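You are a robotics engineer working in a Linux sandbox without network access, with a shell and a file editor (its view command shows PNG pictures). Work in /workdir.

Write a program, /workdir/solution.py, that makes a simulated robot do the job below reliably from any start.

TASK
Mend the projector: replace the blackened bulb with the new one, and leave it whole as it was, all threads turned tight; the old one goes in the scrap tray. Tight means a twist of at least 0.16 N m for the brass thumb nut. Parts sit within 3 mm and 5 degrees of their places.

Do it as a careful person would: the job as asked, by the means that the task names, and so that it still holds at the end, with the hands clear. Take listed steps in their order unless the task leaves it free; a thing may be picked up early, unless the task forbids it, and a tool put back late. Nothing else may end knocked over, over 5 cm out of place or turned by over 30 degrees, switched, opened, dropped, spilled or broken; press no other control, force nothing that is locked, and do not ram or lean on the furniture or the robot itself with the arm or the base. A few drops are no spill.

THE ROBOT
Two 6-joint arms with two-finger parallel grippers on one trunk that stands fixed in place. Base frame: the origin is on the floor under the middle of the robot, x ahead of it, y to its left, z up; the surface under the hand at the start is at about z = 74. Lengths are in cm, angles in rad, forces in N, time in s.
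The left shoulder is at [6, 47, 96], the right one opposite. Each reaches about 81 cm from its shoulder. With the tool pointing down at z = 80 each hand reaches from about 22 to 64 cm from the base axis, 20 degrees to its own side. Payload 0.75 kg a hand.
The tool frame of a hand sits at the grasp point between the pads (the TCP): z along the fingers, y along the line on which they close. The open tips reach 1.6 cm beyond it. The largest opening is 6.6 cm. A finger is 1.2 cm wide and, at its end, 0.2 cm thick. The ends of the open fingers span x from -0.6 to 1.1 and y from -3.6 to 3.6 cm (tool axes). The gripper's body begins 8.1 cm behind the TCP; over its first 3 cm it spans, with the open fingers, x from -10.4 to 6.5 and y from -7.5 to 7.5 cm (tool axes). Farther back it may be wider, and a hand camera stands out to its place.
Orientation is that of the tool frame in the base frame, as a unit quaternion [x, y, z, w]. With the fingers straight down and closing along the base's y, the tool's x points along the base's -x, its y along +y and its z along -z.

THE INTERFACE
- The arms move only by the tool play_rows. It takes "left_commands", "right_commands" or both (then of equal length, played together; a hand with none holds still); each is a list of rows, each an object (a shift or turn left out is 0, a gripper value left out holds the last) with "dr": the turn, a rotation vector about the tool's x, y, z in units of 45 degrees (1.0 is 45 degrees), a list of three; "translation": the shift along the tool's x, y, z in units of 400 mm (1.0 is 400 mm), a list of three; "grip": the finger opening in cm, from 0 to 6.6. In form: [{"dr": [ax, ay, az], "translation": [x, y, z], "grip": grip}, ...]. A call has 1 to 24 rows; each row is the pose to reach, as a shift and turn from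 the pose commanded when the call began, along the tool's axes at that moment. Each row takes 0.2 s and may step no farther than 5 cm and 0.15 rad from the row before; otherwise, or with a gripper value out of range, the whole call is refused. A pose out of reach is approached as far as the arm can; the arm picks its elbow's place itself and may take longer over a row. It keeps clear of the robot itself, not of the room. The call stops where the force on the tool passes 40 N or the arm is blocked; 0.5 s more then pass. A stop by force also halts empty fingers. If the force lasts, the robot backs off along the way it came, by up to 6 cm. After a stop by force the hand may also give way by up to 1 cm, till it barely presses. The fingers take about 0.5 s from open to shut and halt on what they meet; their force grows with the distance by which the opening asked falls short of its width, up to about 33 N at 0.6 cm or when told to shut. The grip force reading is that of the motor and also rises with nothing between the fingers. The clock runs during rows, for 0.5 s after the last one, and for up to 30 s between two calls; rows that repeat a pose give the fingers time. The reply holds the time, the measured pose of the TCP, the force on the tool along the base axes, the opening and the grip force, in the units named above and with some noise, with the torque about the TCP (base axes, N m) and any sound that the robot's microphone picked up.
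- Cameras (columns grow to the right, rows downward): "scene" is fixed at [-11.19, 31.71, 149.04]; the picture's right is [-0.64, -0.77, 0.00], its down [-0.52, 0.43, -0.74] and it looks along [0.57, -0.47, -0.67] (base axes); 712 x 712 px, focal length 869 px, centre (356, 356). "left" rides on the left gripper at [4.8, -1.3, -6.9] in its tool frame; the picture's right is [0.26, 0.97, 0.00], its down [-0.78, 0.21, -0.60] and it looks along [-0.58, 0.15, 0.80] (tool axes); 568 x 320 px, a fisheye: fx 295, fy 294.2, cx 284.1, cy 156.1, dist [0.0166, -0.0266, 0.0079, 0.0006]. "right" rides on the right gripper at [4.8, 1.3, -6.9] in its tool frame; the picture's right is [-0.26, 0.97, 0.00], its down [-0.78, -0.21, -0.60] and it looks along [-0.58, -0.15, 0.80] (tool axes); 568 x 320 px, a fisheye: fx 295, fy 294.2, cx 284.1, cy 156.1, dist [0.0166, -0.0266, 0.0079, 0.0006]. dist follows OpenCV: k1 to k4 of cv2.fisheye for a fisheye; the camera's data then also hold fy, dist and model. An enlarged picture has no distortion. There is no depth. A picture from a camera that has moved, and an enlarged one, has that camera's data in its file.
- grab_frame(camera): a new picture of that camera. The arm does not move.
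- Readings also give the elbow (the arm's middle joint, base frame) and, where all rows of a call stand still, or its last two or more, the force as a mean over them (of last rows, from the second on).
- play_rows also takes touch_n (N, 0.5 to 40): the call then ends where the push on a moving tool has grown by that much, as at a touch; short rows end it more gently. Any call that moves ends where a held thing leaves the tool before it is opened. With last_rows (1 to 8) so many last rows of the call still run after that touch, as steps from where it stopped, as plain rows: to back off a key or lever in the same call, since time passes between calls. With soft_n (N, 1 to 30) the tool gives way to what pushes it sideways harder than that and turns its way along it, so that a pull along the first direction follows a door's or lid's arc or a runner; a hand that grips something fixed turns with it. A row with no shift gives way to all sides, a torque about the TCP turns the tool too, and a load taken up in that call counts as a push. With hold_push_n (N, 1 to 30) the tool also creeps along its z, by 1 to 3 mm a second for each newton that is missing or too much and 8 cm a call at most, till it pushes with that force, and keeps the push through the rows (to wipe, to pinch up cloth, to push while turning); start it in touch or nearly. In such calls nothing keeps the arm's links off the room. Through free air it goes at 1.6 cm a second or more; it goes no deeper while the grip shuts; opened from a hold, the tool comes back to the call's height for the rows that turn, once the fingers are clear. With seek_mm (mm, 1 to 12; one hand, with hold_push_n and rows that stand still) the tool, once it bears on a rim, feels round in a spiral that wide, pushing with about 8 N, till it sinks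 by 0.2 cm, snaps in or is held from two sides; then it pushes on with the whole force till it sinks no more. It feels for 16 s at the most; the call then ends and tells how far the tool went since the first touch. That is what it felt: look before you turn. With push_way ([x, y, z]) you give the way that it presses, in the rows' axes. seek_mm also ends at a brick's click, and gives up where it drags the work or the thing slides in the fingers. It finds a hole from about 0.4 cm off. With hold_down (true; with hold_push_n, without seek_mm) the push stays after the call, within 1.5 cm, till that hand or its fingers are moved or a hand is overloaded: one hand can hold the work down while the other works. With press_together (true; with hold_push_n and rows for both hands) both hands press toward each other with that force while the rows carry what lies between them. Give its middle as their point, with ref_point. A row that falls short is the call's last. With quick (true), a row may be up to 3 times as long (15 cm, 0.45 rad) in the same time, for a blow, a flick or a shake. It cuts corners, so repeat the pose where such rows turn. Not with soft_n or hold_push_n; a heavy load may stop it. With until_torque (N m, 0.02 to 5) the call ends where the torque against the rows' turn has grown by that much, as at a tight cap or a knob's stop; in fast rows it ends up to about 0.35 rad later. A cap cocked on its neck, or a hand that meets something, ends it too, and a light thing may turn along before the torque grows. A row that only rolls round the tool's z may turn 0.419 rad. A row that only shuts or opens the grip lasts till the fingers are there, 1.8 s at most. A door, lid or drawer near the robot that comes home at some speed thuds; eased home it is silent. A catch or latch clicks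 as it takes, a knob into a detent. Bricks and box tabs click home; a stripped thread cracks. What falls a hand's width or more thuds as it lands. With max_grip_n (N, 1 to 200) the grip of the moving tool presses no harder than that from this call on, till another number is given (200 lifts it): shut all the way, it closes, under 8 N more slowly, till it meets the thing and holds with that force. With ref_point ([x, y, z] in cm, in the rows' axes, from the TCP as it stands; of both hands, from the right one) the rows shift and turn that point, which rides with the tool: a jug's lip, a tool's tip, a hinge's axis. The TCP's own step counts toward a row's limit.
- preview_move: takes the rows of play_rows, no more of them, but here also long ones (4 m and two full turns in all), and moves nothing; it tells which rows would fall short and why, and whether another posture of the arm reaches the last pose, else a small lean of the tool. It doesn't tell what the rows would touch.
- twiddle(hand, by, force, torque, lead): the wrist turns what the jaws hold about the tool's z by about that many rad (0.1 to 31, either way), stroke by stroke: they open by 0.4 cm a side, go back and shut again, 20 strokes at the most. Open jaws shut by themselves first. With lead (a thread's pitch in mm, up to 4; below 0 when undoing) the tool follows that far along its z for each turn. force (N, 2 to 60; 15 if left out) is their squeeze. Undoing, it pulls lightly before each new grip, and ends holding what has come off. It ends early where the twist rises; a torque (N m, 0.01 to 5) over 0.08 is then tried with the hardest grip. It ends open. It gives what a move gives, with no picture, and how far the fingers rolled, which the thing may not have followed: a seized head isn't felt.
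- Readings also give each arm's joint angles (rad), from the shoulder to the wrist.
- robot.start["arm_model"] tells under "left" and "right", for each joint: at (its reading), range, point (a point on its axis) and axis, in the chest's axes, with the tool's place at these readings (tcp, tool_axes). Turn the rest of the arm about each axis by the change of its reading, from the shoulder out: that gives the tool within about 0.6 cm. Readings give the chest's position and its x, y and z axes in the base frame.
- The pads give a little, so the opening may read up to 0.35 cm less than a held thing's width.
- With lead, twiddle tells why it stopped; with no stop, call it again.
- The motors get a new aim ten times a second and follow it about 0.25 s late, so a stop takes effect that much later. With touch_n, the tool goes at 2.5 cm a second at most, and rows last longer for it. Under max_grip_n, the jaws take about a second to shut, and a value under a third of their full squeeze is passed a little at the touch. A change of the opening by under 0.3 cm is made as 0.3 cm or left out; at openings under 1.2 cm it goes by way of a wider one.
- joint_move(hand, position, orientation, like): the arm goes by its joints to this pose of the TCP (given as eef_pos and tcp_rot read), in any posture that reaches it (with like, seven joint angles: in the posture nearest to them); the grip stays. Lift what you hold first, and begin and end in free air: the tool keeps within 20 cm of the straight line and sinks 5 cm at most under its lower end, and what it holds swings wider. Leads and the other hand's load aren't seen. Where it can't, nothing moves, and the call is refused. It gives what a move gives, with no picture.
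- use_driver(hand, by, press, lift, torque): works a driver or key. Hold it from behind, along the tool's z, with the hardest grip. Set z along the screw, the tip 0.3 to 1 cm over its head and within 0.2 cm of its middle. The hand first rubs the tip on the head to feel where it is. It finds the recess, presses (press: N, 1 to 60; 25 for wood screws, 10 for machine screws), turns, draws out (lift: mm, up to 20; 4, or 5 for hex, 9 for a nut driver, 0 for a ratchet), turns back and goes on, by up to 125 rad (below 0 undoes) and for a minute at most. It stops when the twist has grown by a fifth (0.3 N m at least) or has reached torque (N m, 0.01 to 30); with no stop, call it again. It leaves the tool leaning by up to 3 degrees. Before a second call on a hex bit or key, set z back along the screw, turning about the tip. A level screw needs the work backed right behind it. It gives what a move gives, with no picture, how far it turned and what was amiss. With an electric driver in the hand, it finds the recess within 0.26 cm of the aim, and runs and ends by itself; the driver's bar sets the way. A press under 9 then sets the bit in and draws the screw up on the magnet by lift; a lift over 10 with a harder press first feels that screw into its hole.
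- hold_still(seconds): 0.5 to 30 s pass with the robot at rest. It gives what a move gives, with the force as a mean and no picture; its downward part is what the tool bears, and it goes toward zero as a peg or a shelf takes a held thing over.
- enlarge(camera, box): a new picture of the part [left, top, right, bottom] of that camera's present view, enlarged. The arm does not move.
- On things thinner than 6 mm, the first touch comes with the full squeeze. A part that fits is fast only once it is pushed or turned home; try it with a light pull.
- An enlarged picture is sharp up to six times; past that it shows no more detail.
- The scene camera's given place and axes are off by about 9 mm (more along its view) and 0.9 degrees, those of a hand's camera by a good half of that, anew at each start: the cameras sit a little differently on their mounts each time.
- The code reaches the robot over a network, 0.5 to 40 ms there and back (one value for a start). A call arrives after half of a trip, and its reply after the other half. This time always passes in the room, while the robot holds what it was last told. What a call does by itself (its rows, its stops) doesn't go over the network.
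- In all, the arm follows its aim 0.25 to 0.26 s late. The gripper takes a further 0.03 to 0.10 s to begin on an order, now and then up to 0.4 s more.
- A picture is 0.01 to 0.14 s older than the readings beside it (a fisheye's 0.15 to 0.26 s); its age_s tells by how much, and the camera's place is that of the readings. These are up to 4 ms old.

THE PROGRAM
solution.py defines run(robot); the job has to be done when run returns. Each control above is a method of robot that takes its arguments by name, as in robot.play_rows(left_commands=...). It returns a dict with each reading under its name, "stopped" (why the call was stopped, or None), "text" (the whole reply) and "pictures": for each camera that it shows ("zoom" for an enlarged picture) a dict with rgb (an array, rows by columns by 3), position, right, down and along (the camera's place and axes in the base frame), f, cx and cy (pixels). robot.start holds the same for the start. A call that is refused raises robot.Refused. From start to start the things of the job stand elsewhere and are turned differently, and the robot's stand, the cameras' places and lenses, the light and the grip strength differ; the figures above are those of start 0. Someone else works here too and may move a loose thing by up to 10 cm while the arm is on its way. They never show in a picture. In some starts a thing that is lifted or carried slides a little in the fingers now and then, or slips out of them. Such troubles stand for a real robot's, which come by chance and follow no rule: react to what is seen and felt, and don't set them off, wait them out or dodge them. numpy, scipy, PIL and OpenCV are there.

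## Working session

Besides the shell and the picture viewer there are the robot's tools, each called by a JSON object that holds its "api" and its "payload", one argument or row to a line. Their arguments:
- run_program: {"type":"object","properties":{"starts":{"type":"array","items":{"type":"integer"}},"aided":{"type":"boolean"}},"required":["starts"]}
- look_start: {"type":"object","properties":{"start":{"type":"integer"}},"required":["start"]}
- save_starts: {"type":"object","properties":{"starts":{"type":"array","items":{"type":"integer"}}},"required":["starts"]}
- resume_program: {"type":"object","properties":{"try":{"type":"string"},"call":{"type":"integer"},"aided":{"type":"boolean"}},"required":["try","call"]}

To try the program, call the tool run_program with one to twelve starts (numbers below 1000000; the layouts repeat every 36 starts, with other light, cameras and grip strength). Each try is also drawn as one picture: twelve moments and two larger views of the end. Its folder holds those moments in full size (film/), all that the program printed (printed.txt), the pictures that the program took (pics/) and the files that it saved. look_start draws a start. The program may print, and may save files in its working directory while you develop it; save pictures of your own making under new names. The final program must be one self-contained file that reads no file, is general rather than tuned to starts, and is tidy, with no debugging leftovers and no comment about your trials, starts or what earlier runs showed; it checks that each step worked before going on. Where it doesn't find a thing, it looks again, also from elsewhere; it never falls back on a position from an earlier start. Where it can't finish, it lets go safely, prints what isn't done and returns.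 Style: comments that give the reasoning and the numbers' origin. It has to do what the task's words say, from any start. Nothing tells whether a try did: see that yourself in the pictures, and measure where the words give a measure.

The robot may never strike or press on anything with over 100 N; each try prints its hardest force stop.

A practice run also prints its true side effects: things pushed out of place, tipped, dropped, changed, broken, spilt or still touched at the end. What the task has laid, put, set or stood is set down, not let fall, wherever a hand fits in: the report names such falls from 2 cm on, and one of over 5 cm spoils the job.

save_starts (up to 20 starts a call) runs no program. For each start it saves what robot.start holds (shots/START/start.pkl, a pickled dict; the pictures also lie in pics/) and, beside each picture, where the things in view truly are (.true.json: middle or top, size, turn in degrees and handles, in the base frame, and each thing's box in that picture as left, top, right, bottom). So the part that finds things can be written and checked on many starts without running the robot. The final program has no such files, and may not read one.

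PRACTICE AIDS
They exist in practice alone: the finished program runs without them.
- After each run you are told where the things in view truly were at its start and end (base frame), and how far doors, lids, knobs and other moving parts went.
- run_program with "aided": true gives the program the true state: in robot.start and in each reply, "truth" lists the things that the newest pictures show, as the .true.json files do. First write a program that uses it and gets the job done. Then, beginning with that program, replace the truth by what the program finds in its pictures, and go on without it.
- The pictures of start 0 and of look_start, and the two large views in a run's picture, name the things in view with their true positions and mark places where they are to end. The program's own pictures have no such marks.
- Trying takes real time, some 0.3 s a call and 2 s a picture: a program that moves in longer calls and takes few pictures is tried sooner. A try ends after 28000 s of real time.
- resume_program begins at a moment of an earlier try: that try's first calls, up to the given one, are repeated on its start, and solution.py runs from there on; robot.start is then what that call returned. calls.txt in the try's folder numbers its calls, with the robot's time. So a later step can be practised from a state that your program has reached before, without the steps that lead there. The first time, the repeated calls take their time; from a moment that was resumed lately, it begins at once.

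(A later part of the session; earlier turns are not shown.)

```bash
cd /workdir && cat src/c_things.py src/d_room.py
```

```text
# ------------------------------------------------------------------ the things

TABLE, BOARD = 74.0, 75.0  # heights of the table and of the lap board on it
BOARD_SPAN = (-9.5, 9.5, -22.6, 39.4)
SOCKET = shift(0, 4.3, 0)  # in the projector's frame, whose origin is the stud's foot, on the lamp plate
THREAD = 0.6  # cm that the nut rises till it is off: six turns at a pitch of 1 mm
FURNITURE = [box(-40, 60, -70, 90, 60, TABLE), box(*BOARD_SPAN, TABLE, BOARD),
             box(-2.5, 2.5, -12.2, -7.2, BOARD, 76.8)]  # the last is the wooden block
# The leaflet, 26.5 cm high, stands anywhere behind this plane, which leans back by 20 degrees as it does.
LEAFLET = placed(pose(turn(EY * 20 * DEG), (0, 0, TABLE)), [box(0, 40, -60, 60, -1, 28.5)])
STAND = box(-30, 19, -70, 70, 0, 83.5)  # the robot's own, in the base frame


def floor_under(x, y):
    x0, x1, y0, y1 = BOARD_SPAN
    return BOARD if x0 < x < x1 and y0 < y < y1 else TABLE


def louvre_edges():
    """Six slots of 4 x 0.3 cm, 0.8 apart. Their short ends count double, as they alone tell x."""
    parts = []
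    for y, s in itertools.product(2.4 + 0.8 * np.arange(6), (-1, 1)):
        parts.append(line((-2, y + 0.15 * s, 0), (2, y + 0.15 * s, 0), 0.45, s * EY, LIGHT))
        parts += [line((2 * s, y - 0.15, 0), (2 * s, y + 0.15, 0), 0.3, s * EX, LIGHT, 0.1)] * 2
    return np.vstack(parts)


COVER_TOP = np.vstack([louvre_edges(), box_outline(-2.9, 2.9, -2, 7.6, 0, 0, EZ, ANY, 0.45), circle(0.43, 0, LIGHT)])


def projector_edges(eye):
    over = apply(inv(SOCKET), eye)
    socket = np.vstack([cylinder_outline(1.75, 0, 0.5, over, -LIGHT), circle(0.8, 1.5, LIGHT, 0.25)])
    return np.vstack([box_outline(-4.8, 4.8, -3, 22.7, -5, -0.6, eye, WARM, 0.9, bevel=0.6, trim=0.8),
                      box_outline(-2.5, 2.5, -1.6, 7.05, -0.6, 0, eye, ANY, 0.6), moved(SOCKET, socket),
                      flanks(0.3, 3, 10, eye, ANY, 0.5)])


def nut_edges(eye):
    return cylinder_outline(1.27, 0, 1.5, eye, -YELLOW, 0.2)


def glass_edges(eye):
    top = circle(2.15, 0, ANY)
    return np.vstack([cylinder_outline(2.15, -8.6, 0, eye, -GREEN), top[facing(top, eye)], circle(0.68, 0, ANY, 0.25)])


def bulb_edges(eye, is_new):
    """Brass base and collar, glass and oval tip. The new bulb is greyer than wood and board and has
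    a mirror for a tip; the old one is dark all over."""
    centre, radii = EZ * 2.35, np.array([1.235, 1.235, 1.45])
    far = (eye - centre) / radii  # the eye, as if the tip were a ball of radius 1
    sight, dip = unit(far), 1 / np.linalg.norm(far)  # seen from near, a ball's outline lies toward the eye
    u = unit(np.cross(sight, EZ + 1e-3))
    a = np.linspace(0, 2 * np.pi, 24, endpoint=False)[:, None]
    out = np.cos(a) * u + np.sin(a) * np.cross(sight, u)
    dome = samples(centre + radii * (out * np.sqrt(1 - dip ** 2) + dip * sight), radii * np.cross(sight, out), out, ANY if is_new else LIGHT)
    seams = np.vstack([circle(1.08, -1.95, -YELLOW, 0.3, 10)] + [circle(1.24, 2.35, ANY, 0.2, 10)] * is_new)
    return np.vstack([flanks(0.72, -3.8, -2.5, eye, -YELLOW, 0.2), rim(0.72, -3.78, -1, eye, -YELLOW, 0.25),
                      flanks(1.08, -2.5, -1.95, eye, -YELLOW, 0.15), seams[facing(seams, eye)], dome[dome[:, 2] > centre[2]],
                      flanks(1.24, -1.6, 2.3, eye, WARM if is_new else LIGHT, 0.3)])


def tray_edges(eye):
    return box_outline(-3.75, 3.75, -5.75, 5.75, 0, 2.2, eye, -RED, 0.5, trim=0.9)


class Thing:
    """A rigid thing. It stands by itself, sits on the projector or is held by an arm (its parent)."""

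    def __init__(self, name, parts, edges, gap, foot=0.0, symmetry=0, seat=None, lift=0.0, squeeze=0):
        self.name, self.parts, self.edges = name, parts, edges
        self.gap = gap  # about half the width of its finest marks
        self.foot = foot  # how far its origin lies above what it stands on
        self.symmetry = symmetry  # the turn after which it looks the same again; 0 if round
        self.seat, self.lift = seat, lift  # its pose on the projector, and how far it must rise to come free
        self.squeeze = squeeze  # N
        # The spread of its pose at rest; what is left of an arm's faults makes it seem tilted and raised.
        self.spread = np.array([0.4 * DEG, 0.4 * DEG, 5 * DEG, 0.5, 0.5, 0.15])
        self.points = np.vstack([fill(part, 1.0) for part in parts])
        self.parent, self.local, self.grasp = None, None, None
        self.lost = True  # it has to be searched for

    @property
    def T(self):
        return self.local if self.parent is None else self.parent.T @ self.local

    def set(self, T, parent=None):
        self.parent, self.local, self.lost = parent, T if parent is None else inv(parent.T) @ T, False

    def mislay(self):
        """It is not where it was thought to be, and will be searched for from there."""
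        self.parent, self.local, self.lost = None, self.T, True

    def resting(self, x, y, yaw):
        return yawed(yaw, (x, y, floor_under(x, y) + self.foot))

    def yaw(self, T):
        return heading(T[:3, 0])


class Bulb(Thing):
    """7.6 x 2.5 cm, with the origin in its middle and z toward the tip. It rests lying."""

    def __init__(self, name):
        parts = [cylinder(0.75, -3.8, -2.4), cylinder(1.1, -2.4, -1.85), cylinder(1.25, -1.85, 2.6), cylinder(0.75, 2.6, 3.55)]
        super().__init__(name, parts, lambda eye: bulb_edges(eye, "new" in name), gap=0.3, foot=1.25, symmetry=2 * np.pi,
                         seat=SOCKET @ shift(0, 0, 4.1), lift=3.0, squeeze=20)

    @staticmethod
    def lying(x, y, floor, yaw, rise=0.0):
        """With the tip toward yaw and raised by the angle rise, just touching the floor."""
        height = max(radius * np.cos(rise) - z * np.sin(rise) for radius, z in ((0.75, -3.8), (1.25, -1.85), (1.25, 2.55)))
        return pose(turn(EZ * yaw) @ turn(EY * (np.pi / 2 - rise)), (x, y, floor + height))

    def resting(self, x, y, yaw):
        # With its middle just beyond the board's long edge, it slopes from that edge down to the table.
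        outward, beyond = np.sign(x) * np.cos(yaw), abs(x) - BOARD_SPAN[1]
        slope = np.arcsin((BOARD - TABLE) / (2.5 + beyond / abs(outward))) if 0.2 < beyond < 3 * abs(outward) else 0
        return self.lying(x, y, floor_under(x - 0.2 * np.sign(x), y), yaw, -np.sign(outward) * slope)

    def yaw(self, T):
        return heading(T[:3, 2])


def make_things():
    body = [box(-4.8, 4.8, -3, 22.7, -5, -1.2), box(-4.3, 4.3, -2.5, 22.2, -1.2, -0.6),  # the base, rounded on top
            box(-2.5, 2.5, -1.6, 7.05, -0.6, 0), cylinder(0.3, 0, 10.2),  # lamp plate and stud
            *placed(SOCKET, [cylinder(1.75, 0, 0.5), cylinder(1.25, 0.5, 1.5)]),
            box(-3.2, 3.2, 9.8, 18, -0.6, 8), box(-6.5, 6.5, 13.3, 14.7, 2, 8.2), box(-2.4, 2.4, 18, 22.7, 2, 7)]  # the optics
    projector = Thing("projector", body, projector_edges, gap=0.4, foot=5.0, symmetry=2 * np.pi)
    # The cover's origin is its hole, the glass's the middle of its top, the nut's and the tray's that of their feet.
    cover = Thing("cover", [box(-2.9, 2.9, -2, 7.6, -9.8, 0)], lambda eye: COVER_TOP, gap=0.15, foot=9.8, symmetry=2 * np.pi,
                  seat=shift(0, 0, 9.2), lift=11.8, squeeze=25)
    nut = Thing("nut", [cylinder(1.3, 0, 1.5)], nut_edges, gap=0.3, seat=cover.seat, lift=2.2, squeeze=12)
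    glass = Thing("heat glass", [cylinder(2.15, -8.6, 0)], glass_edges, gap=0.4, foot=8.6,
                  seat=SOCKET @ shift(0, 0, 8.6), lift=9.2, squeeze=14)
    walls = [box(-3.75, 3.75, s * 5.5 - 0.25, s * 5.5 + 0.25, 0, 2.2) for s in (-1, 1)]
    walls += [box(s * 3.5 - 0.25, s * 3.5 + 0.25, -5.75, 5.75, 0, 2.2) for s in (-1, 1)]
    tray = Thing("tray", walls + [box(-3.75, 3.75, -5.75, 5.75, 0, 0.4)], tray_edges, gap=0.45, symmetry=np.pi)
    return projector, cover, nut, glass, Bulb("old bulb"), Bulb("new bulb"), tray


# ------------------------------------------------------------------ the room

def grid(half, step):
    """Level shifts of up to half cm either way."""
    axis = np.arange(-round(half / step), round(half / step) + 1) * step
    return np.array(list(itertools.product(axis, axis, [0.0])))


def tinted(edges):
    return edges[edges[:, 9:].any(1)]


def thinned(edges, most):
    return edges[np.linspace(0, len(edges) - 1, min(most, len(edges))).astype(int)]


class Room:
    """What is known of the things and the arms: finds things in pictures and moves the arms among them."""

    def __init__(self, robot):
        self.link = Link(robot)
        self.arms = self.link.arms = [Arm(self.link, side) for side in ("left", "right")]
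        self.things = make_things()
        self.projector, self.cover, self.nut, self.glass, self.old, self.new, self.tray = self.things
        self.projector.set(self.projector.resting(0, 0, 0))
        for thing in (self.cover, self.nut, self.glass, self.old):
            thing.set(self.projector.T @ thing.seat, self.projector)
        self.leaflet_x = 11.5  # its foot leaves the board 2 cm of room
        self.pressing = None  # the arm that holds the projector down

    def other(self, arm):
        return self.arms[arm is self.arms[0]]

    def load(self, arm):
        return next((thing for thing in self.things if thing.parent is arm), None)

    def parts(self, skip=()):
        return FURNITURE + [part for thing in self.things if thing.local is not None and thing not in skip
                            for part in placed(thing.T, thing.parts)]

    def obstacles(self, *skip):
        return Solids(self.parts(skip) + placed(shift(self.leaflet_x), LEAFLET) + placed(self.arms[0].base, [STAND]))

    # Seeing.

    def look(self, arm, opening=None):
        """A picture from a hand, with the other arm masked. An empty hand first goes to the opening."""
        if opening and self.load(arm) is None and abs(arm.width - opening) > 0.3:
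            arm.grip(opening)
        view, other = arm.look(), self.other(arm)
        centres, radii, _ = other.balls(other.q, other.width)
        mask, ahead = view.mask.astype(np.uint8), apply(inv(view.T), centres)
        sizes = (radii + 0.7) * view.f[0] / np.linalg.norm(ahead, axis=1)
        for uv, size in zip(view.project(centres)[ahead[:, 2] > 0], sizes[ahead[:, 2] > 0]):
            cv2.circle(mask, (int(uv[0]), int(uv[1])), int(size), 1, -1)
        view.mask = mask > 0
        return view

    def visible(self, thing, T, eye):
        """The edge samples of a thing at T, and of all that sits on it, that nothing hides from the eye."""
        group = {thing: np.eye(4), **{t: t.local for t in self.things if t.parent is thing}}
        parts = self.parts(group) + [part for t, at in group.items() for part in placed(T @ at, t.parts)]
        # In the socket, neither bulb stands out well against the lamp plate.
        edges = np.vstack([moved(at, t.edges(apply(inv(T @ at), eye))) for t, at in group.items()
                           if t is thing or not isinstance(t, Bulb)])
        return edges[~Solids(parts).hide(apply(T, edges[:, :3]), eye)]

    def fit(self, thing, view, start, sigma, reach, frame=np.eye(4)):
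        """Fits a thing whose edges are within reach cm of where start puts them; start and sigma are
        in the given frame. The fit is sure if most of what should show does, with the right tints."""
        eye = view.T[:3, 3]
        pixels = view.f[0] / np.linalg.norm(eye - (frame @ start)[:3, 3])  # to the cm
        reach = max(3.0, reach * pixels)
        # The models hold to about half a millimetre.
        fit = fit_pose(lambda X: [(view, self.visible(thing, frame @ X, eye), lambda Y: inv(frame @ Y) @ view.T)],
                       start, sigma, (reach, 0.5 * reach + 1, 2), np.clip(0.07 * pixels, 1.1, 2.0))
        fit.T = frame @ fit.T
        edges = tinted(moved(fit.T, self.visible(thing, fit.T, eye)))
        edges = edges[view.shows(view.project(edges[:, :3]))]
        fit.score = contrast(view, edges, view.T, np.zeros((1, 3)), min(thing.gap, 3 / pixels))[0]
        fit.sure = fit.good >= 20 and fit.share > 0.55 and fit.score > 0.38
        return fit

    def match(self, thing, view, start, half, sigma):
        """Fits a thing that is within half cm of start, from the three likeliest places."""
        moves, eye, guesses = grid(half, 0.1), view.T[:3, 3], []
        fine = max(0.13, 1.8 * np.linalg.norm(eye - start[:3, 3]) / view.f[0])
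        for yaw in np.array([0, -0.6, 0.6] if thing.symmetry else [0]) * sigma[2]:
            T = nudge(start, np.r_[EZ * yaw, 0, 0, 0])
            edges = thinned(moved(T, self.visible(thing, T, eye)), 150)
            score = sum(contrast(view, edges, view.T, moves, gap) for gap in (fine, thing.gap))
            score -= 0.05 * np.linalg.norm(moves, axis=1)
            for _ in range(2):
                move = moves[score.argmax()]
                guesses.append((score.max(), shift(*move) @ T))
                score[np.linalg.norm(moves - move, axis=1) < 0.25] -= 2
        guesses.sort(key=lambda guess: -guess[0])
        return max((self.fit(thing, view, T, sigma, 0.15) for _, T in guesses[:3]), key=lambda fit: fit.good * fit.score)

    def levelled(self, thing, T):
        """The pose in which a thing that is about at T would rest; a bulb may lie in the tray."""
        T = thing.resting(T[0, 3], T[1, 3], thing.yaw(T))
        return shift(0, 0, 0.4) @ T if isinstance(thing, Bulb) and self.in_tray(T) else T

    def in_tray(self, T):
        return self.tray.local is not None and (np.abs(apply(inv(self.tray.T), T[:3, 3])[:2]) < (2.4, 4.4)).all()

    def sight(self, view, thing, half):
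        """Places a thing anew from a picture, if it is within half cm of where it was. Tells whether it is."""
        if thing.parent is None:
            fit = self.match(thing, view, self.levelled(thing, thing.T), half, thing.spread)
            if fit.sure:
                thing.set(fit.T)
            return fit.sure
        if not self.sight(view, self.projector, half):
            return False
        # What sits on the projector has a millimetre or so of play there.
        if not isinstance(thing, Bulb):
            fit = self.fit(thing, view, thing.T, np.array([0.3 * DEG, 0.3 * DEG, 1.5 * DEG, 0.08, 0.08, 0.1]), 0.15)
            if fit.sure:
                thing.set(fit.T, self.projector)
        return True

    def sight_load(self, view, arm):
        """Places what a hand holds anew from a picture. Tells whether it was seen there."""
        thing, tool = self.load(arm), arm.T
        # The pads leave it free to swing about their line, and to slide, mostly downward.
        sigma = np.array([0.7 * DEG, 4 * DEG, 1.2 * DEG, 0.3, 0.06, 0.3])
        fit = self.fit(thing, view, thing.local, sigma, 0.2, tool)
        if fit.share < 0.65:
            slips = [inv(tool) @ shift(0, 0, -drop) @ tool @ pose(turn(EY * swing * DEG), PAD) @ shift(*-PAD)
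                     for drop in np.arange(-0.5, 2.1, 0.25) for swing in (0, -7, 7, -15, 15)]
            slipped = max((self.fit(thing, view, slip @ thing.local, sigma, 0.2, tool) for slip in slips), key=lambda fit: fit.good)
            if slipped.good > 1.2 * fit.good:
                fit = slipped
        # The fingers prove that it is there, so its tints need not.
        seen = fit.good >= 20 and fit.share > 0.55
        if seen:
            thing.set(fit.T, arm)
        return seen

    def sweep(self, thing, view, starts, half):
        """For each start, the best of the places within half cm, hidden or not, with its score; the best first."""
        moves, ranked = grid(half, 1.2 * thing.gap), []
        for T in starts:
            edges = thinned(tinted(moved(T, thing.edges(apply(inv(T), view.T[:3, 3])))), 37)
            if view.shows(view.project(edges[:, :3])).mean() > 0.2:
                score = contrast(view, edges, view.T, moves, thing.gap)
                ranked.append((score.max(), shift(*moves[score.argmax()]) @ T))
        return sorted(ranked, key=lambda entry: -entry[0])

    def search(self, view, thing, centre):
        """Looks for a thing at rest, turned any way, within 14 cm of a point. Tells whether it was found."""
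        step = thing.gap / 0.4 * 18 * DEG
        yaws = np.arange(0, thing.symmetry, step) if thing.symmetry else [0]
        starts = [thing.resting(*(centre + tile)[:2], yaw) for tile in grid(12, 4) for yaw in yaws]
        fits = [self.match(thing, view, self.levelled(thing, T), 1.0, thing.spread * [1, 1, 2, 1, 1, 1])
                for _, T in self.sweep(thing, view, starts, 2.0)[:6]]
        # Out of so many places a wrong one may fit by chance, so more is asked here.
        whole = len(thing.edges(np.array([20.0, 0, 20])))
        others = Solids(self.parts([t for t in self.things if t.lost or thing in (t, t.parent)]))
        fits = [fit for fit in fits if fit.sure and fit.score > 0.65 and fit.good > 0.4 * whole
                and others.distance(apply(fit.T, thing.points)).min() > -0.6]
        if fits:
            thing.set(max(fits, key=lambda fit: fit.score * fit.good).T)
            self.leaflet_x = max(self.leaflet_x, thing.T[0, 3] + 3.5)
        return bool(fits)

    def find(self, thing):
        """Looks for a loose thing round its last place, then all over the board, from several sides."""
        last = np.array([0, -10, BOARD]) if thing.local is None else np.r_[thing.T[:2, 3], BOARD]
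        places = [np.array([x, y, BOARD]) for x in (-9, 9) for y in (-18, -6, 8, 21, 33)]
        for point in [last] + sorted(places, key=lambda p: np.linalg.norm(p - last)) + [last]:
            arms = sorted(self.arms, key=lambda arm: np.linalg.norm(arm.shoulder - point) + 10 * (self.load(arm) is not None))
            for swing in (0, 80 * DEG, -80 * DEG)[:3 if point is last else 1]:
                arm = next((arm for arm in arms if self.look_at(arm, point + EZ * thing.foot, 17, swing)), None)
                if arm and self.search(self.look(arm, OPEN), thing, point):
                    return
        raise Trouble(f"the {thing.name} is nowhere to be seen")

    def vantage(self, arm, point, distance, yaw, sideways=0.0, room=2.5):
        """A pose that has the point distance cm ahead of the tool, in the part of the picture that the
        fingers leave free. The tool leans toward its shoulder as far as it must to get there."""
        home, load = heading(arm.shoulder - point), self.load(arm)
        solids, sights = self.obstacles(load), Solids(self.parts([load]))
        for lean in np.arange(0, 61, 6) * DEG:
            T = pose(tipped(home, lean) @ tipped(home + np.pi / 2, sideways) @ tool_down(yaw), point)
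            T = T @ shift(0.43 * distance - 2, 0, -distance)
            q = arm.posture(T)
            if q is not None and arm.slack(q) > 0.1 and self.clearance(arm, q, arm.width, solids, load) > room:
                return None if sights.hide((point + 2.5 * EZ)[None], (T @ arm.mount)[:3, 3])[0] else T
        return None

    def look_at(self, arm, point, distance, swing=0.0):
        """Brings the camera to see a point, looking about away from the shoulder plus swing. Tells whether it can."""
        for more in np.array([0, 40, -40, 80, -80, 130, -130]) * DEG:
            T = self.vantage(arm, point, distance, heading(point - arm.shoulder) + swing + more)
            if T is not None:
                self.rest(self.other(arm))
                self.travel(arm, T)
                return True
        return False

    # Calibration.

    def place_camera(self, view, half):
        """The camera's true pose from the cover's louvres, which are within half cm of where they should be."""
        cover = self.cover
        starts = [shift(*(tile + EZ * z)) @ cover.T @ shift(0, 4.4) @ yawed(a * DEG) @ shift(0, -4.4)
                  for tile in grid(half - 3, 6) for z in (-1.6, 0, 1.6) for a in (-7, 0, 7)]
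        board = box_outline(*BOARD_SPAN, BOARD, BOARD, EZ * 100, ANY, 1.0)
        sights = Solids(self.parts())

        def fit(edges, T, tilt, reaches):
            return fit_pose(lambda X: [(view, edges[~sights.hide(edges[:, :3], X[:3, 3])], lambda Y: Y)],
                            T, [tilt] * 3 + [3] * 3, reaches)

        # The slots repeat, so the places one slot on either side are tried as well.
        slots, top = moved(cover.T, louvre_edges()), moved(cover.T, COVER_TOP)
        guesses = [shift(0, dy) @ cover.T @ inv(T) @ view.T for _, T in self.sweep(cover, view, starts, 3)[:2] for dy in (0, -0.8, 0.8)]
        fits = [fit(top, fit(slots, T, 0.02, (2.5, 2)).T, 0.1, (3, 2, 1.5)) for T in guesses]
        best = max(fits, key=lambda f: f.good, default=Fit(view.T))
        return fit(np.vstack([top, board]), best.T, 0.1, (4, 3, 2, 1.5)) if best.good > 90 and best.share > 0.75 else None

    def calibrate(self, arm, half):
        """Learns an arm's faults from pictures of the cover in different postures. Tells whether it worked."""
        point = apply(self.cover.T, (0, 3, 0))
        ways = [(0, 0, 13), (65, 0, 10), (125, 25, 10), (-65, -25, 10), (-125, 0, 8), (0, 30, 8),
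                (30, -30, 13), (-30, 10, 15), (95, -10, 13), (-95, 15, 13)]
        for swing, sideways, distance in ways:
            T = self.vantage(arm, point, distance, heading(point - arm.shoulder) + swing * DEG, sideways * DEG, 4.0)
            if T is None:
                continue
            self.travel(arm, T)
            if arm.mount_measured or arm.measure_mount():
                camera = self.place_camera(arm.look(), 3 if arm.sightings else half)
                if camera:
                    arm.learn(camera)
            if len(arm.sightings) >= 6:
                break
        return len(arm.sightings) >= 4

    def survey(self):
        """Finds the projector with the left hand's camera and calibrates both arms on it."""
        left, right = self.arms
        # Nothing on the table is over 100.5 cm high, so these first moves need no map.
        right.move(self.rest_pose(right), 12)
        for x, y in ((43, 6), (43, 18), (43, -6), (35, 6), (51, 6)):
            # The world is first taken to lie where the hand is about to look.
            left.base = shift(-x, 3 - y)
            T = left.base @ pose(tipped(110 * DEG, 20 * DEG) @ tool_down(-45 * DEG), (x, y, 89.2)) @ shift(5, 0, -16)
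            left.move(T, 12)
            camera = (left.mount_measured or left.measure_mount()) and self.place_camera(left.look(), 15)
            if camera:
                left.learn(camera)
                break
        else:
            raise Trouble("the projector is nowhere to be seen")
        if not self.calibrate(left, 3):
            raise Trouble("the left arm could not be calibrated")
        self.rest(left)
        right.base = shift(*left.base[:2, 3])
        if not self.calibrate(right, 9):
            raise Trouble("the right arm could not be calibrated")
        self.surveyed = True

    # Moving.

    def clearance(self, arm, q, width, solids, load=None, other=None):
        """The least distance of an arm, with its load, from the solids, the other arm's balls and itself."""
        centres, radii, T = arm.balls(q, width)
        # The bracket can fold back onto the forearm.
        gaps = [(solids.distance(centres) - radii).min(), cdist(centres[radii == BODY_BALL], centres[-9:-3]).min() - 3.5]
        if load:
            gaps.append(solids.distance(apply(T @ load.local, load.points)).min())
        if other:
            gaps.append((cdist(centres, other[0]) - radii[:, None] - other[1]).min())
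        return min(gaps)

    def scene(self, arm):
        """The arguments of clearance for an arm as things stand."""
        other, load = self.other(arm), self.load(arm)
        return arm.width, self.obstacles(load), load, other.balls(other.q, other.width)

    def ways_out(self, arm, start, scene):
        """Straight ways from a posture, upward or back along the tool, that bring the arm no nearer
        to anything: lists of postures 1 cm apart. The first is to stay."""
        T, least = arm.true(start), min(self.clearance(arm, start, *scene), 1.0) - 0.2
        ways = [[start]]
        for direction in (EZ, -T[:3, 2]):
            way = [start]
            for step in range(1, 13):
                q = arm.solve(shift(*direction * step) @ T, way[-1])
                if q is None or arm.slack(q) < -0.08 or self.clearance(arm, q, *scene) < least:
                    break
                way = way + [q]
                ways += [way] * (step in (3, 7, 12))
        return ways

    def route(self, arm, goal):
        """A free way to a posture: slowly straight out, by the joints with the shoulder raised as far
        as needed, and slowly straight in. Gives the postures of these three legs, or None."""
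        scene, raises, up = self.scene(arm), (0, 0.1, 0.22, 0.4, 0.65), -np.eye(6)[1]
        options = itertools.product(self.ways_out(arm, arm.q, scene), self.ways_out(arm, goal, scene), raises, raises)
        for out, into, a, b in sorted(options, key=lambda o: (len(o[0]) + len(o[1])) / 25 + o[2] + o[3])[:500]:
            postures, gone = arm.rows([out[-1], out[-1] + a * up, into[-1] + b * up, into[-1]])
            first, last = self.clearance(arm, out[-1], *scene), self.clearance(arm, into[-1], *scene)
            # At speed the arm cuts corners by a centimetre or so; near the ends it is slow.
            needed = np.minimum(2.0, np.minimum(first + 0.2 * gone, last + 0.2 * (gone[-1] - gone)) - 0.25)
            if all(self.clearance(arm, q, *scene) >= need for q, need in zip(postures, needed)):
                return out[1:], postures, into[-2::-1]
        return None

    def travel(self, arm, T):
        goal = arm.posture(T)
        goal = None if goal is None else arm.solve(T, goal)
        legs = None if goal is None else self.route(arm, goal)
        if legs is None:
            raise Trouble(f"the {arm.side} arm has no free way to {np.round(T[:3, 3], 1)}")
        for postures in legs:
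            if len(postures):
                arm.follow(postures)
        miss = between(T, arm.T)
        if np.linalg.norm(miss[:3]) > 6 * DEG or np.linalg.norm(miss[3:]) > 2:
            arm.aim = arm.q.copy()
            raise Trouble(f"the {arm.side} arm fell short of {np.round(T[:3, 3], 1)}")

    def rest_pose(self, arm):
        """In front of its own shoulder and above everything."""
        return arm.base @ pose(tool_down(), (27, 1.03 * arm.points[1, 1], 106))

    def rest(self, arm):
        if arm is not self.pressing and np.linalg.norm(arm.T[:3, 3] - self.rest_pose(arm)[:3, 3]) > 5:
            self.travel(arm, self.rest_pose(arm))
```

```bash
cd /workdir && sed -n 1,165p src/b_arm.py
```

```text
# ------------------------------------------------------------------ the arms

JOINTS = [0, 1, 3, 4, 5, 6]  # the third of the seven readings is a fixed joint
# Friction lets a joint rest this far (rad) either side of its aim; the shoulder's band lies
# off centre because of gravity. These are first guesses, relearnt at every move in free air.
PLAY = np.array([0.002, 0.011, 0.007, 0.003, 0.004, 0.004])
DROOP = np.array([0.0, -0.008, 0.002, 0.002, -0.002, 0.0])
STIFFNESS = np.array([43, 265, 227, 10.4, 37, 10.4]) * 100  # N cm/rad: torque reading against lag
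STRAIGHT_ELBOW = 0.62  # the elbow reads 0.2 when straight, and wanders unless it is bent by some 24 degrees
STRAIGHT_WRIST = 0.3
WRIST = np.array([0, 0, -20.0])  # where the last three axes meet, in the tool frame
# The fingers' inner faces recede, so they grip with their tips, which span x from -0.07 to 0.93.
PAD = np.array([0.43, 0, 1.5])
OPEN = 6.6


def finger_edges(width):
    """The outline of both fingers in the tool frame, triangulated from pictures at several openings."""
    parts = []
    for s in (-1, 1):
        y = width / 2 - 0.009
        near, far = (0.928, s * y, 1.6), (-0.071, s * y, 1.59)
        parts += [line(near, far, 0.1, EZ, LIGHT, 0.1),
                  line(far, (-1.637, s * (y + 0.436), -2.91), 0.22, -EX, LIGHT),
                  line((0.928, s * (y + 0.165), 1.6), (1.433, s * (y + 1.282), -0.9), 0.13, (1, s, 0.5), LIGHT, 0.1)]
    return np.vstack(parts)


def finger_points():
    """Points on the +y finger, from cross-sections: z, the span in x, and that in y from the tip's inner edge."""
    sections = np.array([(1.6, -0.07, 0.93, 0, 0.2), (-0.9, -0.95, 1.45, 0.25, 1.3), (-2.6, -1.55, 2.2, 0.3, 2.2),
                         (-4.0, -2.1, 3.1, 0.4, 3.4), (-7.5, -3.0, 3.1, 0.4, 4.2)])
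    points = []
    for z in (1.6, 1.1, 0.6, 0, -0.9, -1.8, -2.6, -4, -5.2, -6.4, -7.5):
        x0, x1, y0, y1 = (np.interp(-z, -sections[:, 0], column) for column in sections[:, 1:].T)
        points += [(x, y, z) for x in np.linspace(x0, x1, 3) for y in (y0, y1)]
    return np.array(points)


def finger_pair(width):
    finger = FINGER + (0, width / 2, 0)
    return np.vstack([finger, finger * (1, -1, 1)])


FINGER = finger_points()
# Balls round the rail, the motor and the bracket that stands out to -x.
BODY_BALL = 1.8
BODY = np.vstack([fill(part, 2.2) for part in (box(-2.2, 2.2, -5.4, 5.4, -9.1, -8.9), box(-2.2, 2.2, -1.5, 1.5, -15, -11.5),
                                               box(-9.4, -5, -1.2, 1.2, -12.9, -10.6))])


class Arm:
    """One arm, addressed by the true pose of its tool in the world frame.

    The joints' zeros are off by up to 6 degrees and the camera sits up to 1 cm off its given
    place, so both are measured: the camera against its own fingers, the joints against the cover.
    """

    def __init__(self, link, side):
        self.link, self.side = link, side
        start = link.robot.start
        model = start["arm_model"][side]
        chest = np.array([0, 0, round(start["chest position"][2])])
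        self.q0 = np.array(model["at"])[JOINTS]
        self.limits = np.array(model["range"])[JOINTS] + [0.1, -0.1]
        self.limits[2, 0], self.limits[4, 0] = STRAIGHT_ELBOW, STRAIGHT_WRIST
        self.points = np.array(model["point"])[JOINTS] + chest
        self.axes = unit(np.array(model["axis"])[JOINTS])
        self.tool0 = pose(nearest_rotation(np.array(model["tool_axes"]).T), np.array(model["tcp"]) + chest)
        # The tool's z is the last joint's axis; rounding in the model must not make a roll wobble.
        self.clockwise = np.sign(self.axes[5] @ self.tool0[:3, 2])  # the reading's way that tightens a nut
        self.axes[5], self.points[5] = self.tool0[:3, 2] * self.clockwise, self.tool0[:3, 3]
        self.lens = View(start["pictures"][side])
        self.mount = inv(self.tool0) @ self.lens.T  # the camera in the tool frame
        self.mount_prior = (self.mount, np.diag([0.01] * 3 + [0.6] * 3) ** 2)
        self.mount_measured = False
        self.faults = np.zeros(9)  # six joint zeros, and the sag of shoulder, elbow and wrist
        self.base_prior = self.base = np.eye(4)  # the base frame in the world frame
        self.sightings = []
        self.read()
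        self.aim = self.q.copy()  # the joints as last commanded
        self.band = np.stack([-PLAY, PLAY]) + DROOP  # aim minus reading at which a joint starts to move

    # Kinematics as the readings tell it.

    def chain(self, q):
        """The tool's pose, and the joints' axes and points, in the base frame."""
        M, axes, points = np.eye(4), [], []
        for axis, point, angle in zip(self.axes, self.points, q - self.q0):
            axes.append(M[:3, :3] @ axis)
            points.append(M[:3, :3] @ point + M[:3, 3])
            R = turn(axis * angle)
            M = M @ pose(R, point - R @ point)
        return M @ self.tool0, np.array(axes), np.array(points)

    def read(self):
        """The joints read in steps of 1.5 mrad; the finer tool position sharpens them."""
        r = self.link.reading
        q = np.array(r[self.side + "_joint angles"])[JOINTS]
        read = pose(Rotation.from_quat(r[self.side + "_tcp_rot"]).as_matrix(), r[self.side + "_eef_pos"])
        T, axes, points = self.chain(q)
        w = np.array([1 / 0.001] * 3 + [1 / 0.012] * 3)
        J = np.vstack([axes.T, np.cross(axes, T[:3, 3] - points).T]) * w[:, None]
        self.q = q + np.linalg.solve(J.T @ J + np.eye(6) / 0.0006 ** 2, J.T @ (w * between(T, read)))
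        self.width = r[self.side + "_gripper_width"]
        self.force = np.array(r[self.side + "_contact_force"])
        self.torque = np.array(r[self.side + "_wrist_torque"])

    # Kinematics as it truly is.

    def errors(self, q, faults=None):
        """True joint angles minus readings."""
        faults = self.faults if faults is None else faults
        # Gravity's moments on shoulder, elbow and wrist, as shares of those of a stretched arm.
        forearm = q[1] + q[2] - np.pi / 2
        hand = np.cos(forearm) * np.cos(q[4]) - np.sin(forearm) * np.sin(q[4]) * np.cos(q[3])
        wrist = np.cos(forearm) * np.cos(q[4]) * np.cos(q[3]) - np.sin(forearm) * np.sin(q[4])
        shoulder = 0.5 * (np.sin(q[1]) + np.cos(forearm)) + 0.1 * hand
        return faults[:6] + [0, faults[6] * shoulder, faults[7] * (np.cos(forearm) + 0.2 * hand), 0, faults[8] * wrist, 0]

    def true(self, q):
        return self.base @ self.chain(q + self.errors(q))[0]

    @property
    def T(self):
        return self.true(self.q)

    @property
    def shoulder(self):
        return apply(self.base, self.points[1])

    def jacobian(self, q, point=(0, 0, 0)):
        """The turn of the tool and the shift of a point of it for each joint, in the world's axes."""
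        T, axes, points = self.chain(q + self.errors(q))
        R = self.base[:3, :3]
        return np.vstack([R @ axes.T, R @ np.cross(axes, apply(T, point) - points).T])

    def solve(self, T, q):
        """The readings near q at which the tool truly is at T, or None."""
        q = q.copy()
        w = np.array([20.0] * 3 + [1.0] * 3)
        for _ in range(40):
            e = between(self.true(q), T) * w
            size = np.linalg.norm(e)
            if size < 2e-3:
                return q
            J = self.jacobian(q) * w[:, None]
            step = np.linalg.solve(J.T @ J + np.eye(6) * (0.01 + 0.3 * size), J.T @ e)
            q += step * min(1, 0.5 / (np.abs(step).max() + 1e-12))
            q[2] = max(q[2], 0.3)
        return None

    def reach(self, T, q):
        """The readings near q for T. At the end of its reach, the tool tips about its pads toward the shoulder."""
        point = apply(T, PAD)
        for lean in np.arange(0, 6, 0.5) * DEG:
            found = self.solve(pose(tipped(heading(self.shoulder - point), lean), point) @ shift(*-point) @ T, q)
            if found is not None and self.slack(found) > -0.07:
                return found
        raise Trouble(f"the {self.side} arm cannot reach {np.round(T[:3, 3], 1)}")

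    def posture(self, T):
        """The readings for T in closed form, with the elbow up and each joint clear of its limits, or None."""
```

```bash
cd /workdir && cat src/e_job.py
```

```text
# ------------------------------------------------------------------ handling

# A way to hold a thing: the tool's pose in its frame, its width between the pads, the opening
# to go round it with, and how far it reaches past the fingertips toward the hand.
Grasp = namedtuple("Grasp", "cost T width opening depth")
Plan = namedtuple("Plan", "cost arm grasp")
FIRM = 25  # N: the most that a push fit takes
HOVER = 2.5  # cm of air under the fingers or their load before they go down
CENTRED = -np.arctan2(PAD[0], PAD[2] - WRIST[2])  # the lean that puts the wrist right over the pads' middle


def pads_at(point, yaw=0.0, lean=0.0):
    """The tool's pose with the pads' middle at a point."""
    return pose(tool_down(yaw, lean), point) @ shift(*-PAD)


def from_above(point, width, opening, depth, leans, yaws=(0,)):
    """Grasps of an upright thing whose top is at the point. A lean helps only with reach, so it costs."""
    return [Grasp(2 * i / len(leans), pads_at(point - EZ * depth, yaw * DEG, CENTRED + lean * DEG), width, opening, depth)
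            for i, lean in enumerate(leans) for yaw in yaws]


def across_bulb(leans, places):
    """Grasps across a bulb, 3 mm behind the fingertips, at places (z, width) along it. Going
    down a little to one side lets a finger into a narrow gap; the bulb just rolls over to it."""
    return sorted((Grasp(abs(abs(lean) - 72) / 40 + abs(z - 0.3) / 2 + 3 * abs(side),
                         pads_at((0, side, z), 0, lean * DEG) @ shift(0, 0, 0.2), width, width + 1.0 - abs(side), 1.6)
                   for lean in leans for z, width in places for side in (0, -0.25, 0.25)), key=lambda grasp: grasp.cost)


ON_GLASS = [(0.3, 2.5), (1.5, 2.5), (-0.9, 2.5)]
GRASPS = {"nut": from_above(EZ * 1.5, 2.6, 4.2, 1.0, (0, -3, -6, 3, 6, -12)),
          "cover": from_above(EY * 2.8, 5.8, OPEN, 3.0, (0, -12, 12, -22, -32), (-90, 90)),
          "heat glass": from_above(EZ * 0, 4.3, 6.2, 3.0, (0, -10, 10, -20, 20, -30)),
          "standing bulb": from_above(EZ * 3.8, 2.5, 4.0, 2.4, (0, -5, -10, 5, 10, -18)),
          # With the camera on the side of the tip, it is on top and sees the socket when the bulb is stood up.
          "bulb to stand": across_bulb((50, 65, 78), ON_GLASS),
          "lying bulb": across_bulb([s * a for a in (60, 75, 90, 105, 120) for s in (1, -1)], ON_GLASS + [(2.3, 2.5), (-3.1, 1.5)])}


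def spins(options, step=10):
    """For (cost, pose) options of a round thing, all the poses in which it fills the same places."""
    turns = [yawed(angle * DEG) for angle in range(0, 360, step)]
    return [(cost, T @ spin) for cost, T in options for spin in turns]


def pinched(local):
    """Where a thing in the tool frame comes to lie when the fingers shut on it: midway, along the pads."""
    axis = local[:3, 2]
    T = shift(*PAD) @ pose(turn(np.cross(axis, unit(axis * [1, 0, 1])))) @ shift(*-PAD) @ local
    return shift(0, -T[1, 3]) @ T


class Handler(Room):
    """Plans and makes the moves that take a thing and put it somewhere else."""

    def spots(self, thing, wish):
        """Free places on the board, and on the table before it, each with a cost; the best first."""
        standing = Solids(self.parts([thing])[2:])
        options = []
        for x, y in itertools.product((-14, -6.5, -3, 0, 3, 6), np.arange(-18, 37, 3)):
            for yaw in np.arange(0, thing.symmetry, 45 * DEG) if thing.symmetry else [0]:
                T = thing.resting(x, y, yaw)
                T = shift(*(T[:3, 3] - apply(T, thing.points.mean(0)))[:2]) @ T
                points = apply(T, thing.points[::3])
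                low, high = points.min(0) - 0.6, points.max(0) + 0.6
                gap = standing.distance(points).min()
                if gap > 1.4 and floor_under(*low[:2]) == floor_under(*high[:2]) == floor_under(x, y):
                    options.append((0.08 * np.hypot(x - wish[0], y - wish[1]) + 2 / min(gap, 4), T))
        return sorted(options, key=lambda option: option[0])

    def strain(self, arm, T, width, solids, force=0):
        """A cost for a pose that grows as it nears an obstacle or a joint's limit, and with
        how far the soft joints give sideways under an upright force."""
        q = arm.posture(T) if T[2, 2] < 0 and solids.distance(apply(T, finger_pair(width)[::3])).min() > 0.1 else None
        other = self.pressing and self.pressing.balls(self.pressing.q, 0)
        gap = 0 if q is None else self.clearance(arm, q, width, solids, None, other)
        if gap <= 0.1:
            return np.inf
        J = arm.jacobian(q, PAD)[3:] if force else np.zeros((3, 6))
        return 0.5 / min(gap, 2.5) + 0.04 / (arm.slack(q) + 0.02) + np.linalg.norm(J[:2] @ (J[2] * force / STIFFNESS))

    def cheapest(self, arm, thing, options, grasp, lift, limit=np.inf):
        """Of a thing's poses, the one at which an arm best comes to it, holds it and lifts it; with the cost."""
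        solids, best = self.obstacles(thing), (limit, None)
        for cost, T in sorted(options, key=lambda option: option[0]):
            tool = T @ grasp.T
            force = FIRM if isinstance(thing, Bulb) and min(T[2, 2], -grasp.T[2, 2]) > 0.9 else 0
            for X, width, load in ((tool, grasp.opening, force), (shift(0, 0, lift) @ tool, grasp.width, 0),
                                   (tool @ shift(0, 0, -grasp.depth - HOVER), grasp.opening, 0)):
                if cost < best[0]:
                    cost += self.strain(arm, X, width, solids, load)
            if cost < best[0]:
                best = (cost, T)
        return best

    def plan(self, thing, grasps, goals=None, lift=HOVER):
        """The arm and the grasp that serve best both to take a thing and to put it at one of the goals,
        coming down by lift."""
        starts = [(0.0, thing.T)] if thing is self.cover else spins([(0.0, thing.T)])
        rise = thing.lift if thing.parent is self.projector else HOVER
        best = Plan(np.inf, None, None)
        for grasp, arm in itertools.product(grasps, [arm for arm in self.arms if arm is not self.pressing]):
            cost, start = self.cheapest(arm, thing, starts, grasp, rise, best.cost - grasp.cost)
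            if start is not None and goals is not None:
                held = grasp._replace(T=inv(pinched(inv(grasp.T))))
                put, goal = self.cheapest(arm, thing, goals, held, lift, best.cost - grasp.cost - cost)
                cost += np.inf if goal is None else put
            if start is not None and grasp.cost + cost < best.cost:
                best = Plan(grasp.cost + cost, arm, grasp._replace(T=inv(thing.T) @ start @ grasp.T))
        return best

    def way_stations(self, bulb, grasps, goals, lift):
        """Places to lay a bulb from which it can be brought to one of the goals."""
        ways = [(arm, grasp) for grasp in grasps[:3] for arm in self.arms
                if self.cheapest(arm, bulb, goals, grasp, lift)[1] is not None]
        stations = []
        for cost, T in self.spots(bulb, (-6, -4))[:160]:
            onward = [self.cheapest(arm, bulb, spins([(cost + grasp.cost, T)], 180), grasp, HOVER)[0] for arm, grasp in ways]
            stations.append((min(onward, default=np.inf), T))
        return sorted((station for station in stations if station[0] < np.inf), key=lambda station: station[0])[:24]

    def tray_places(self):
        """Places for a bulb along the tray's floor, which is 6.6 x 10.6 cm."""
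        x, y, z = self.tray.T[:3, 3]
        return [(abs(off) / 15, Bulb.lying(x, y, z + 0.4, self.tray.yaw(self.tray.T) + (side + off) * DEG))
                for side in (90, -90) for off in (0, -20, 20)]

    @staticmethod
    def sloping(places):
        """For a bulb that is held by its tip: the lying poses with that end raised. It then sinks by 1.6 cm at most."""
        return [(cost + rise / 8, Bulb.lying(T[0, 3], T[1, 3], T[2, 3] - 1.25, heading(T[:3, 2]), rise * DEG))
                for cost, T in places for rise in (18, 26, 34)]

    def approach(self, plan, thing):
        """Brings the open fingers round a thing, looking twice on the way."""
        _, arm, grasp = plan
        if arm is None:
            thing.lost = thing.parent is None
            raise Trouble(f"neither hand can get at the {thing.name}")
        self.rest(self.other(arm))
        self.travel(arm, thing.T @ grasp.T @ shift(0, 0, -grasp.depth - HOVER))
        planned, near = thing.T, grasp.T @ shift(0, 0, -grasp.depth - 0.6)
        if not self.sight(self.look(arm, OPEN), thing, 2.0):
            (thing.parent or thing).lost = True
            raise Trouble(f"the {thing.name} is not where it was")
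        if np.linalg.norm(between(planned, thing.T)[3:5]) > 1.3:
            raise Trouble(f"the {thing.name} is not quite where it was")
        arm.move(thing.T @ near)
        self.sight(self.look(arm, grasp.opening), thing, 0.4)
        arm.settle(thing.T @ near, across=0.07)
        short = arm.advance(thing.T @ grasp.T, 0.5)
        if short > 0.45:
            raise Trouble(f"the fingers met something {short:.1f} cm short of the {thing.name}")

    def pinch(self, arm, thing, grasp, squeeze):
        # The pads give by up to 0.35 cm; a bulb's collar may get between them instead of its base.
        width = arm.grip(0, squeeze)
        if not grasp.width - 0.45 < width < max(grasp.width + 0.15, 2.6):
            if thing.parent is None or width < grasp.width / 3:
                thing.mislay()
            raise Trouble(f"the fingers shut to {width:.1f} cm on the {thing.name}")
        thing.grasp = grasp

    def take(self, plan, thing):
        """Grips a thing and lifts it clear."""
        self.approach(plan, thing)
        self.pinch(plan.arm, thing, plan.grasp, thing.squeeze)
        self.lift(plan.arm, thing)

    def lift(self, arm, thing):
        """Raises a gripped thing clear of its place, going higher if it slides in the fingers."""
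        top = thing.T[2, 3] + (thing.lift if thing.parent is self.projector else HOVER)
        thing.parent, thing.local = arm, pinched(inv(arm.T) @ thing.T)
        for _ in range(2):
            if top - thing.T[2, 3] > 0.4:
                arm.move(shift(0, 0, top - thing.T[2, 3]) @ arm.T, 4.0, False)
                self.check_load(arm)

    def holds(self, arm):
        return arm.width > self.load(arm).grasp.width - 0.7

    def lose(self, thing):
        """Notes that a thing has fallen: back into its seat if it was right above it, else anywhere."""
        seat = self.projector.T @ thing.seat @ shift(0, 0, THREAD * (thing is self.nut))
        if np.hypot(*between(seat, thing.T)[3:5]) < 0.8 and thing.T[2, 3] - seat[2, 3] < thing.lift + 2.5:
            thing.set(seat, self.projector)
        else:
            thing.set(self.levelled(thing, thing.T))
            thing.mislay()

    def check_load(self, arm):
        """Makes sure of how the hand holds its load. Gives the picture that showed it."""
        thing = self.load(arm)
        if not self.holds(arm):
            raise Trouble(f"the {thing.name} slipped out of the fingers")
        view = self.look(arm)
        # The blackened bulb does not stand out against the black fingers.
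        if thing is not self.old:
            self.sight_load(view, arm)
        return view

    def carry(self, arm, goals, lift):
        """Carries the load to lift cm above the best of the goals, and gives that goal."""
        thing = self.load(arm)
        _, goal = self.cheapest(arm, thing, goals, thing.grasp._replace(T=inv(thing.local)), lift)
        if goal is None:
            raise Trouble(f"the {arm.side} arm cannot bring the {thing.name} to its place")
        self.rest(self.other(arm))
        self.travel(arm, shift(0, 0, lift) @ goal @ inv(thing.local))
        self.check_load(arm)
        return goal

    def let_go(self, arm, grasp, way=None):
        """Opens the hand and takes it away, back along its fingers if no other way is given."""
        arm.grip(grasp.opening)
        way = -arm.T[:3, 2] if way is None else way
        arm.move(shift(*way * (grasp.depth + HOVER)) @ arm.T, 4.0, False)

    def set_down(self, arm, goal):
        """Lowers the load onto the floor at the goal, which it is above, and lets go."""
        thing = self.load(arm)
        arm.move(shift(0, 0, 1.5) @ goal @ inv(thing.local))
        short = arm.advance(shift(0, 0, -0.8) @ goal @ inv(thing.local)) - 0.8
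        if short > 1.3:
            raise Trouble(f"something is under the {thing.name}")
        thing.set(self.levelled(thing, thing.T))
        self.let_go(arm, thing.grasp, EZ)
        thing.lost = not self.sight(self.look(arm, OPEN), thing, 2.0)

    def insert(self, arm, goal, leeway, proof=None):
        """Lowers the load into its seat, a pose on the projector, trying a little to each side where it
        catches. It is in once it is within leeway cm of the seat's height, and any further proof succeeds."""
        thing = self.load(arm)

        def aim(offset, height):
            return shift(*offset + EZ * height) @ self.projector.T @ goal @ inv(thing.local)

        def height():
            return thing.T[2, 3] - (self.projector.T @ goal)[2, 3]

        # A picture tells least along the line of sight. Each fit takes up a miss of about 1.5 mm.
        along = unit(((arm.T @ arm.mount)[:3, 3] - thing.T[:3, 3]) * [1, 1, 0])
        for a, b in ((0, 0), (0, 0), (1, 0), (-1, 0), (0, 1), (0, -1), (2, 0), (-2, 0), (1, 1), (1, -1), (-1, 1), (-1, -1), (0, 2), (0, -2)):
            offset = 0.18 * (a * along + b * np.cross(EZ, along))
            # All the close fits begin within 1.5 cm of the seat.
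            if height() > 2.5:
                arm.settle(aim(offset, height()), thing.local[:3, 3])
                arm.advance(aim(offset, 1.9), 0.6)
            if height() < 2.5:
                # Nut and bulb leave their seats in view, so one picture shows how far they are off.
                if thing in (self.nut, self.new):
                    self.sight(self.check_load(arm), self.projector, 0.3)
                arm.settle(aim(offset, 1.9), thing.local[:3, 3])
                arm.advance(aim(offset, -0.5), 0.25)
            self.check_load(arm)
            if height() < leeway and (proof is None or proof(arm)):
                return
            arm.move(aim(offset, max(1.9, height() + 0.9)), 2.0, False)
        raise Trouble(f"the {thing.name} does not go into its seat")
```

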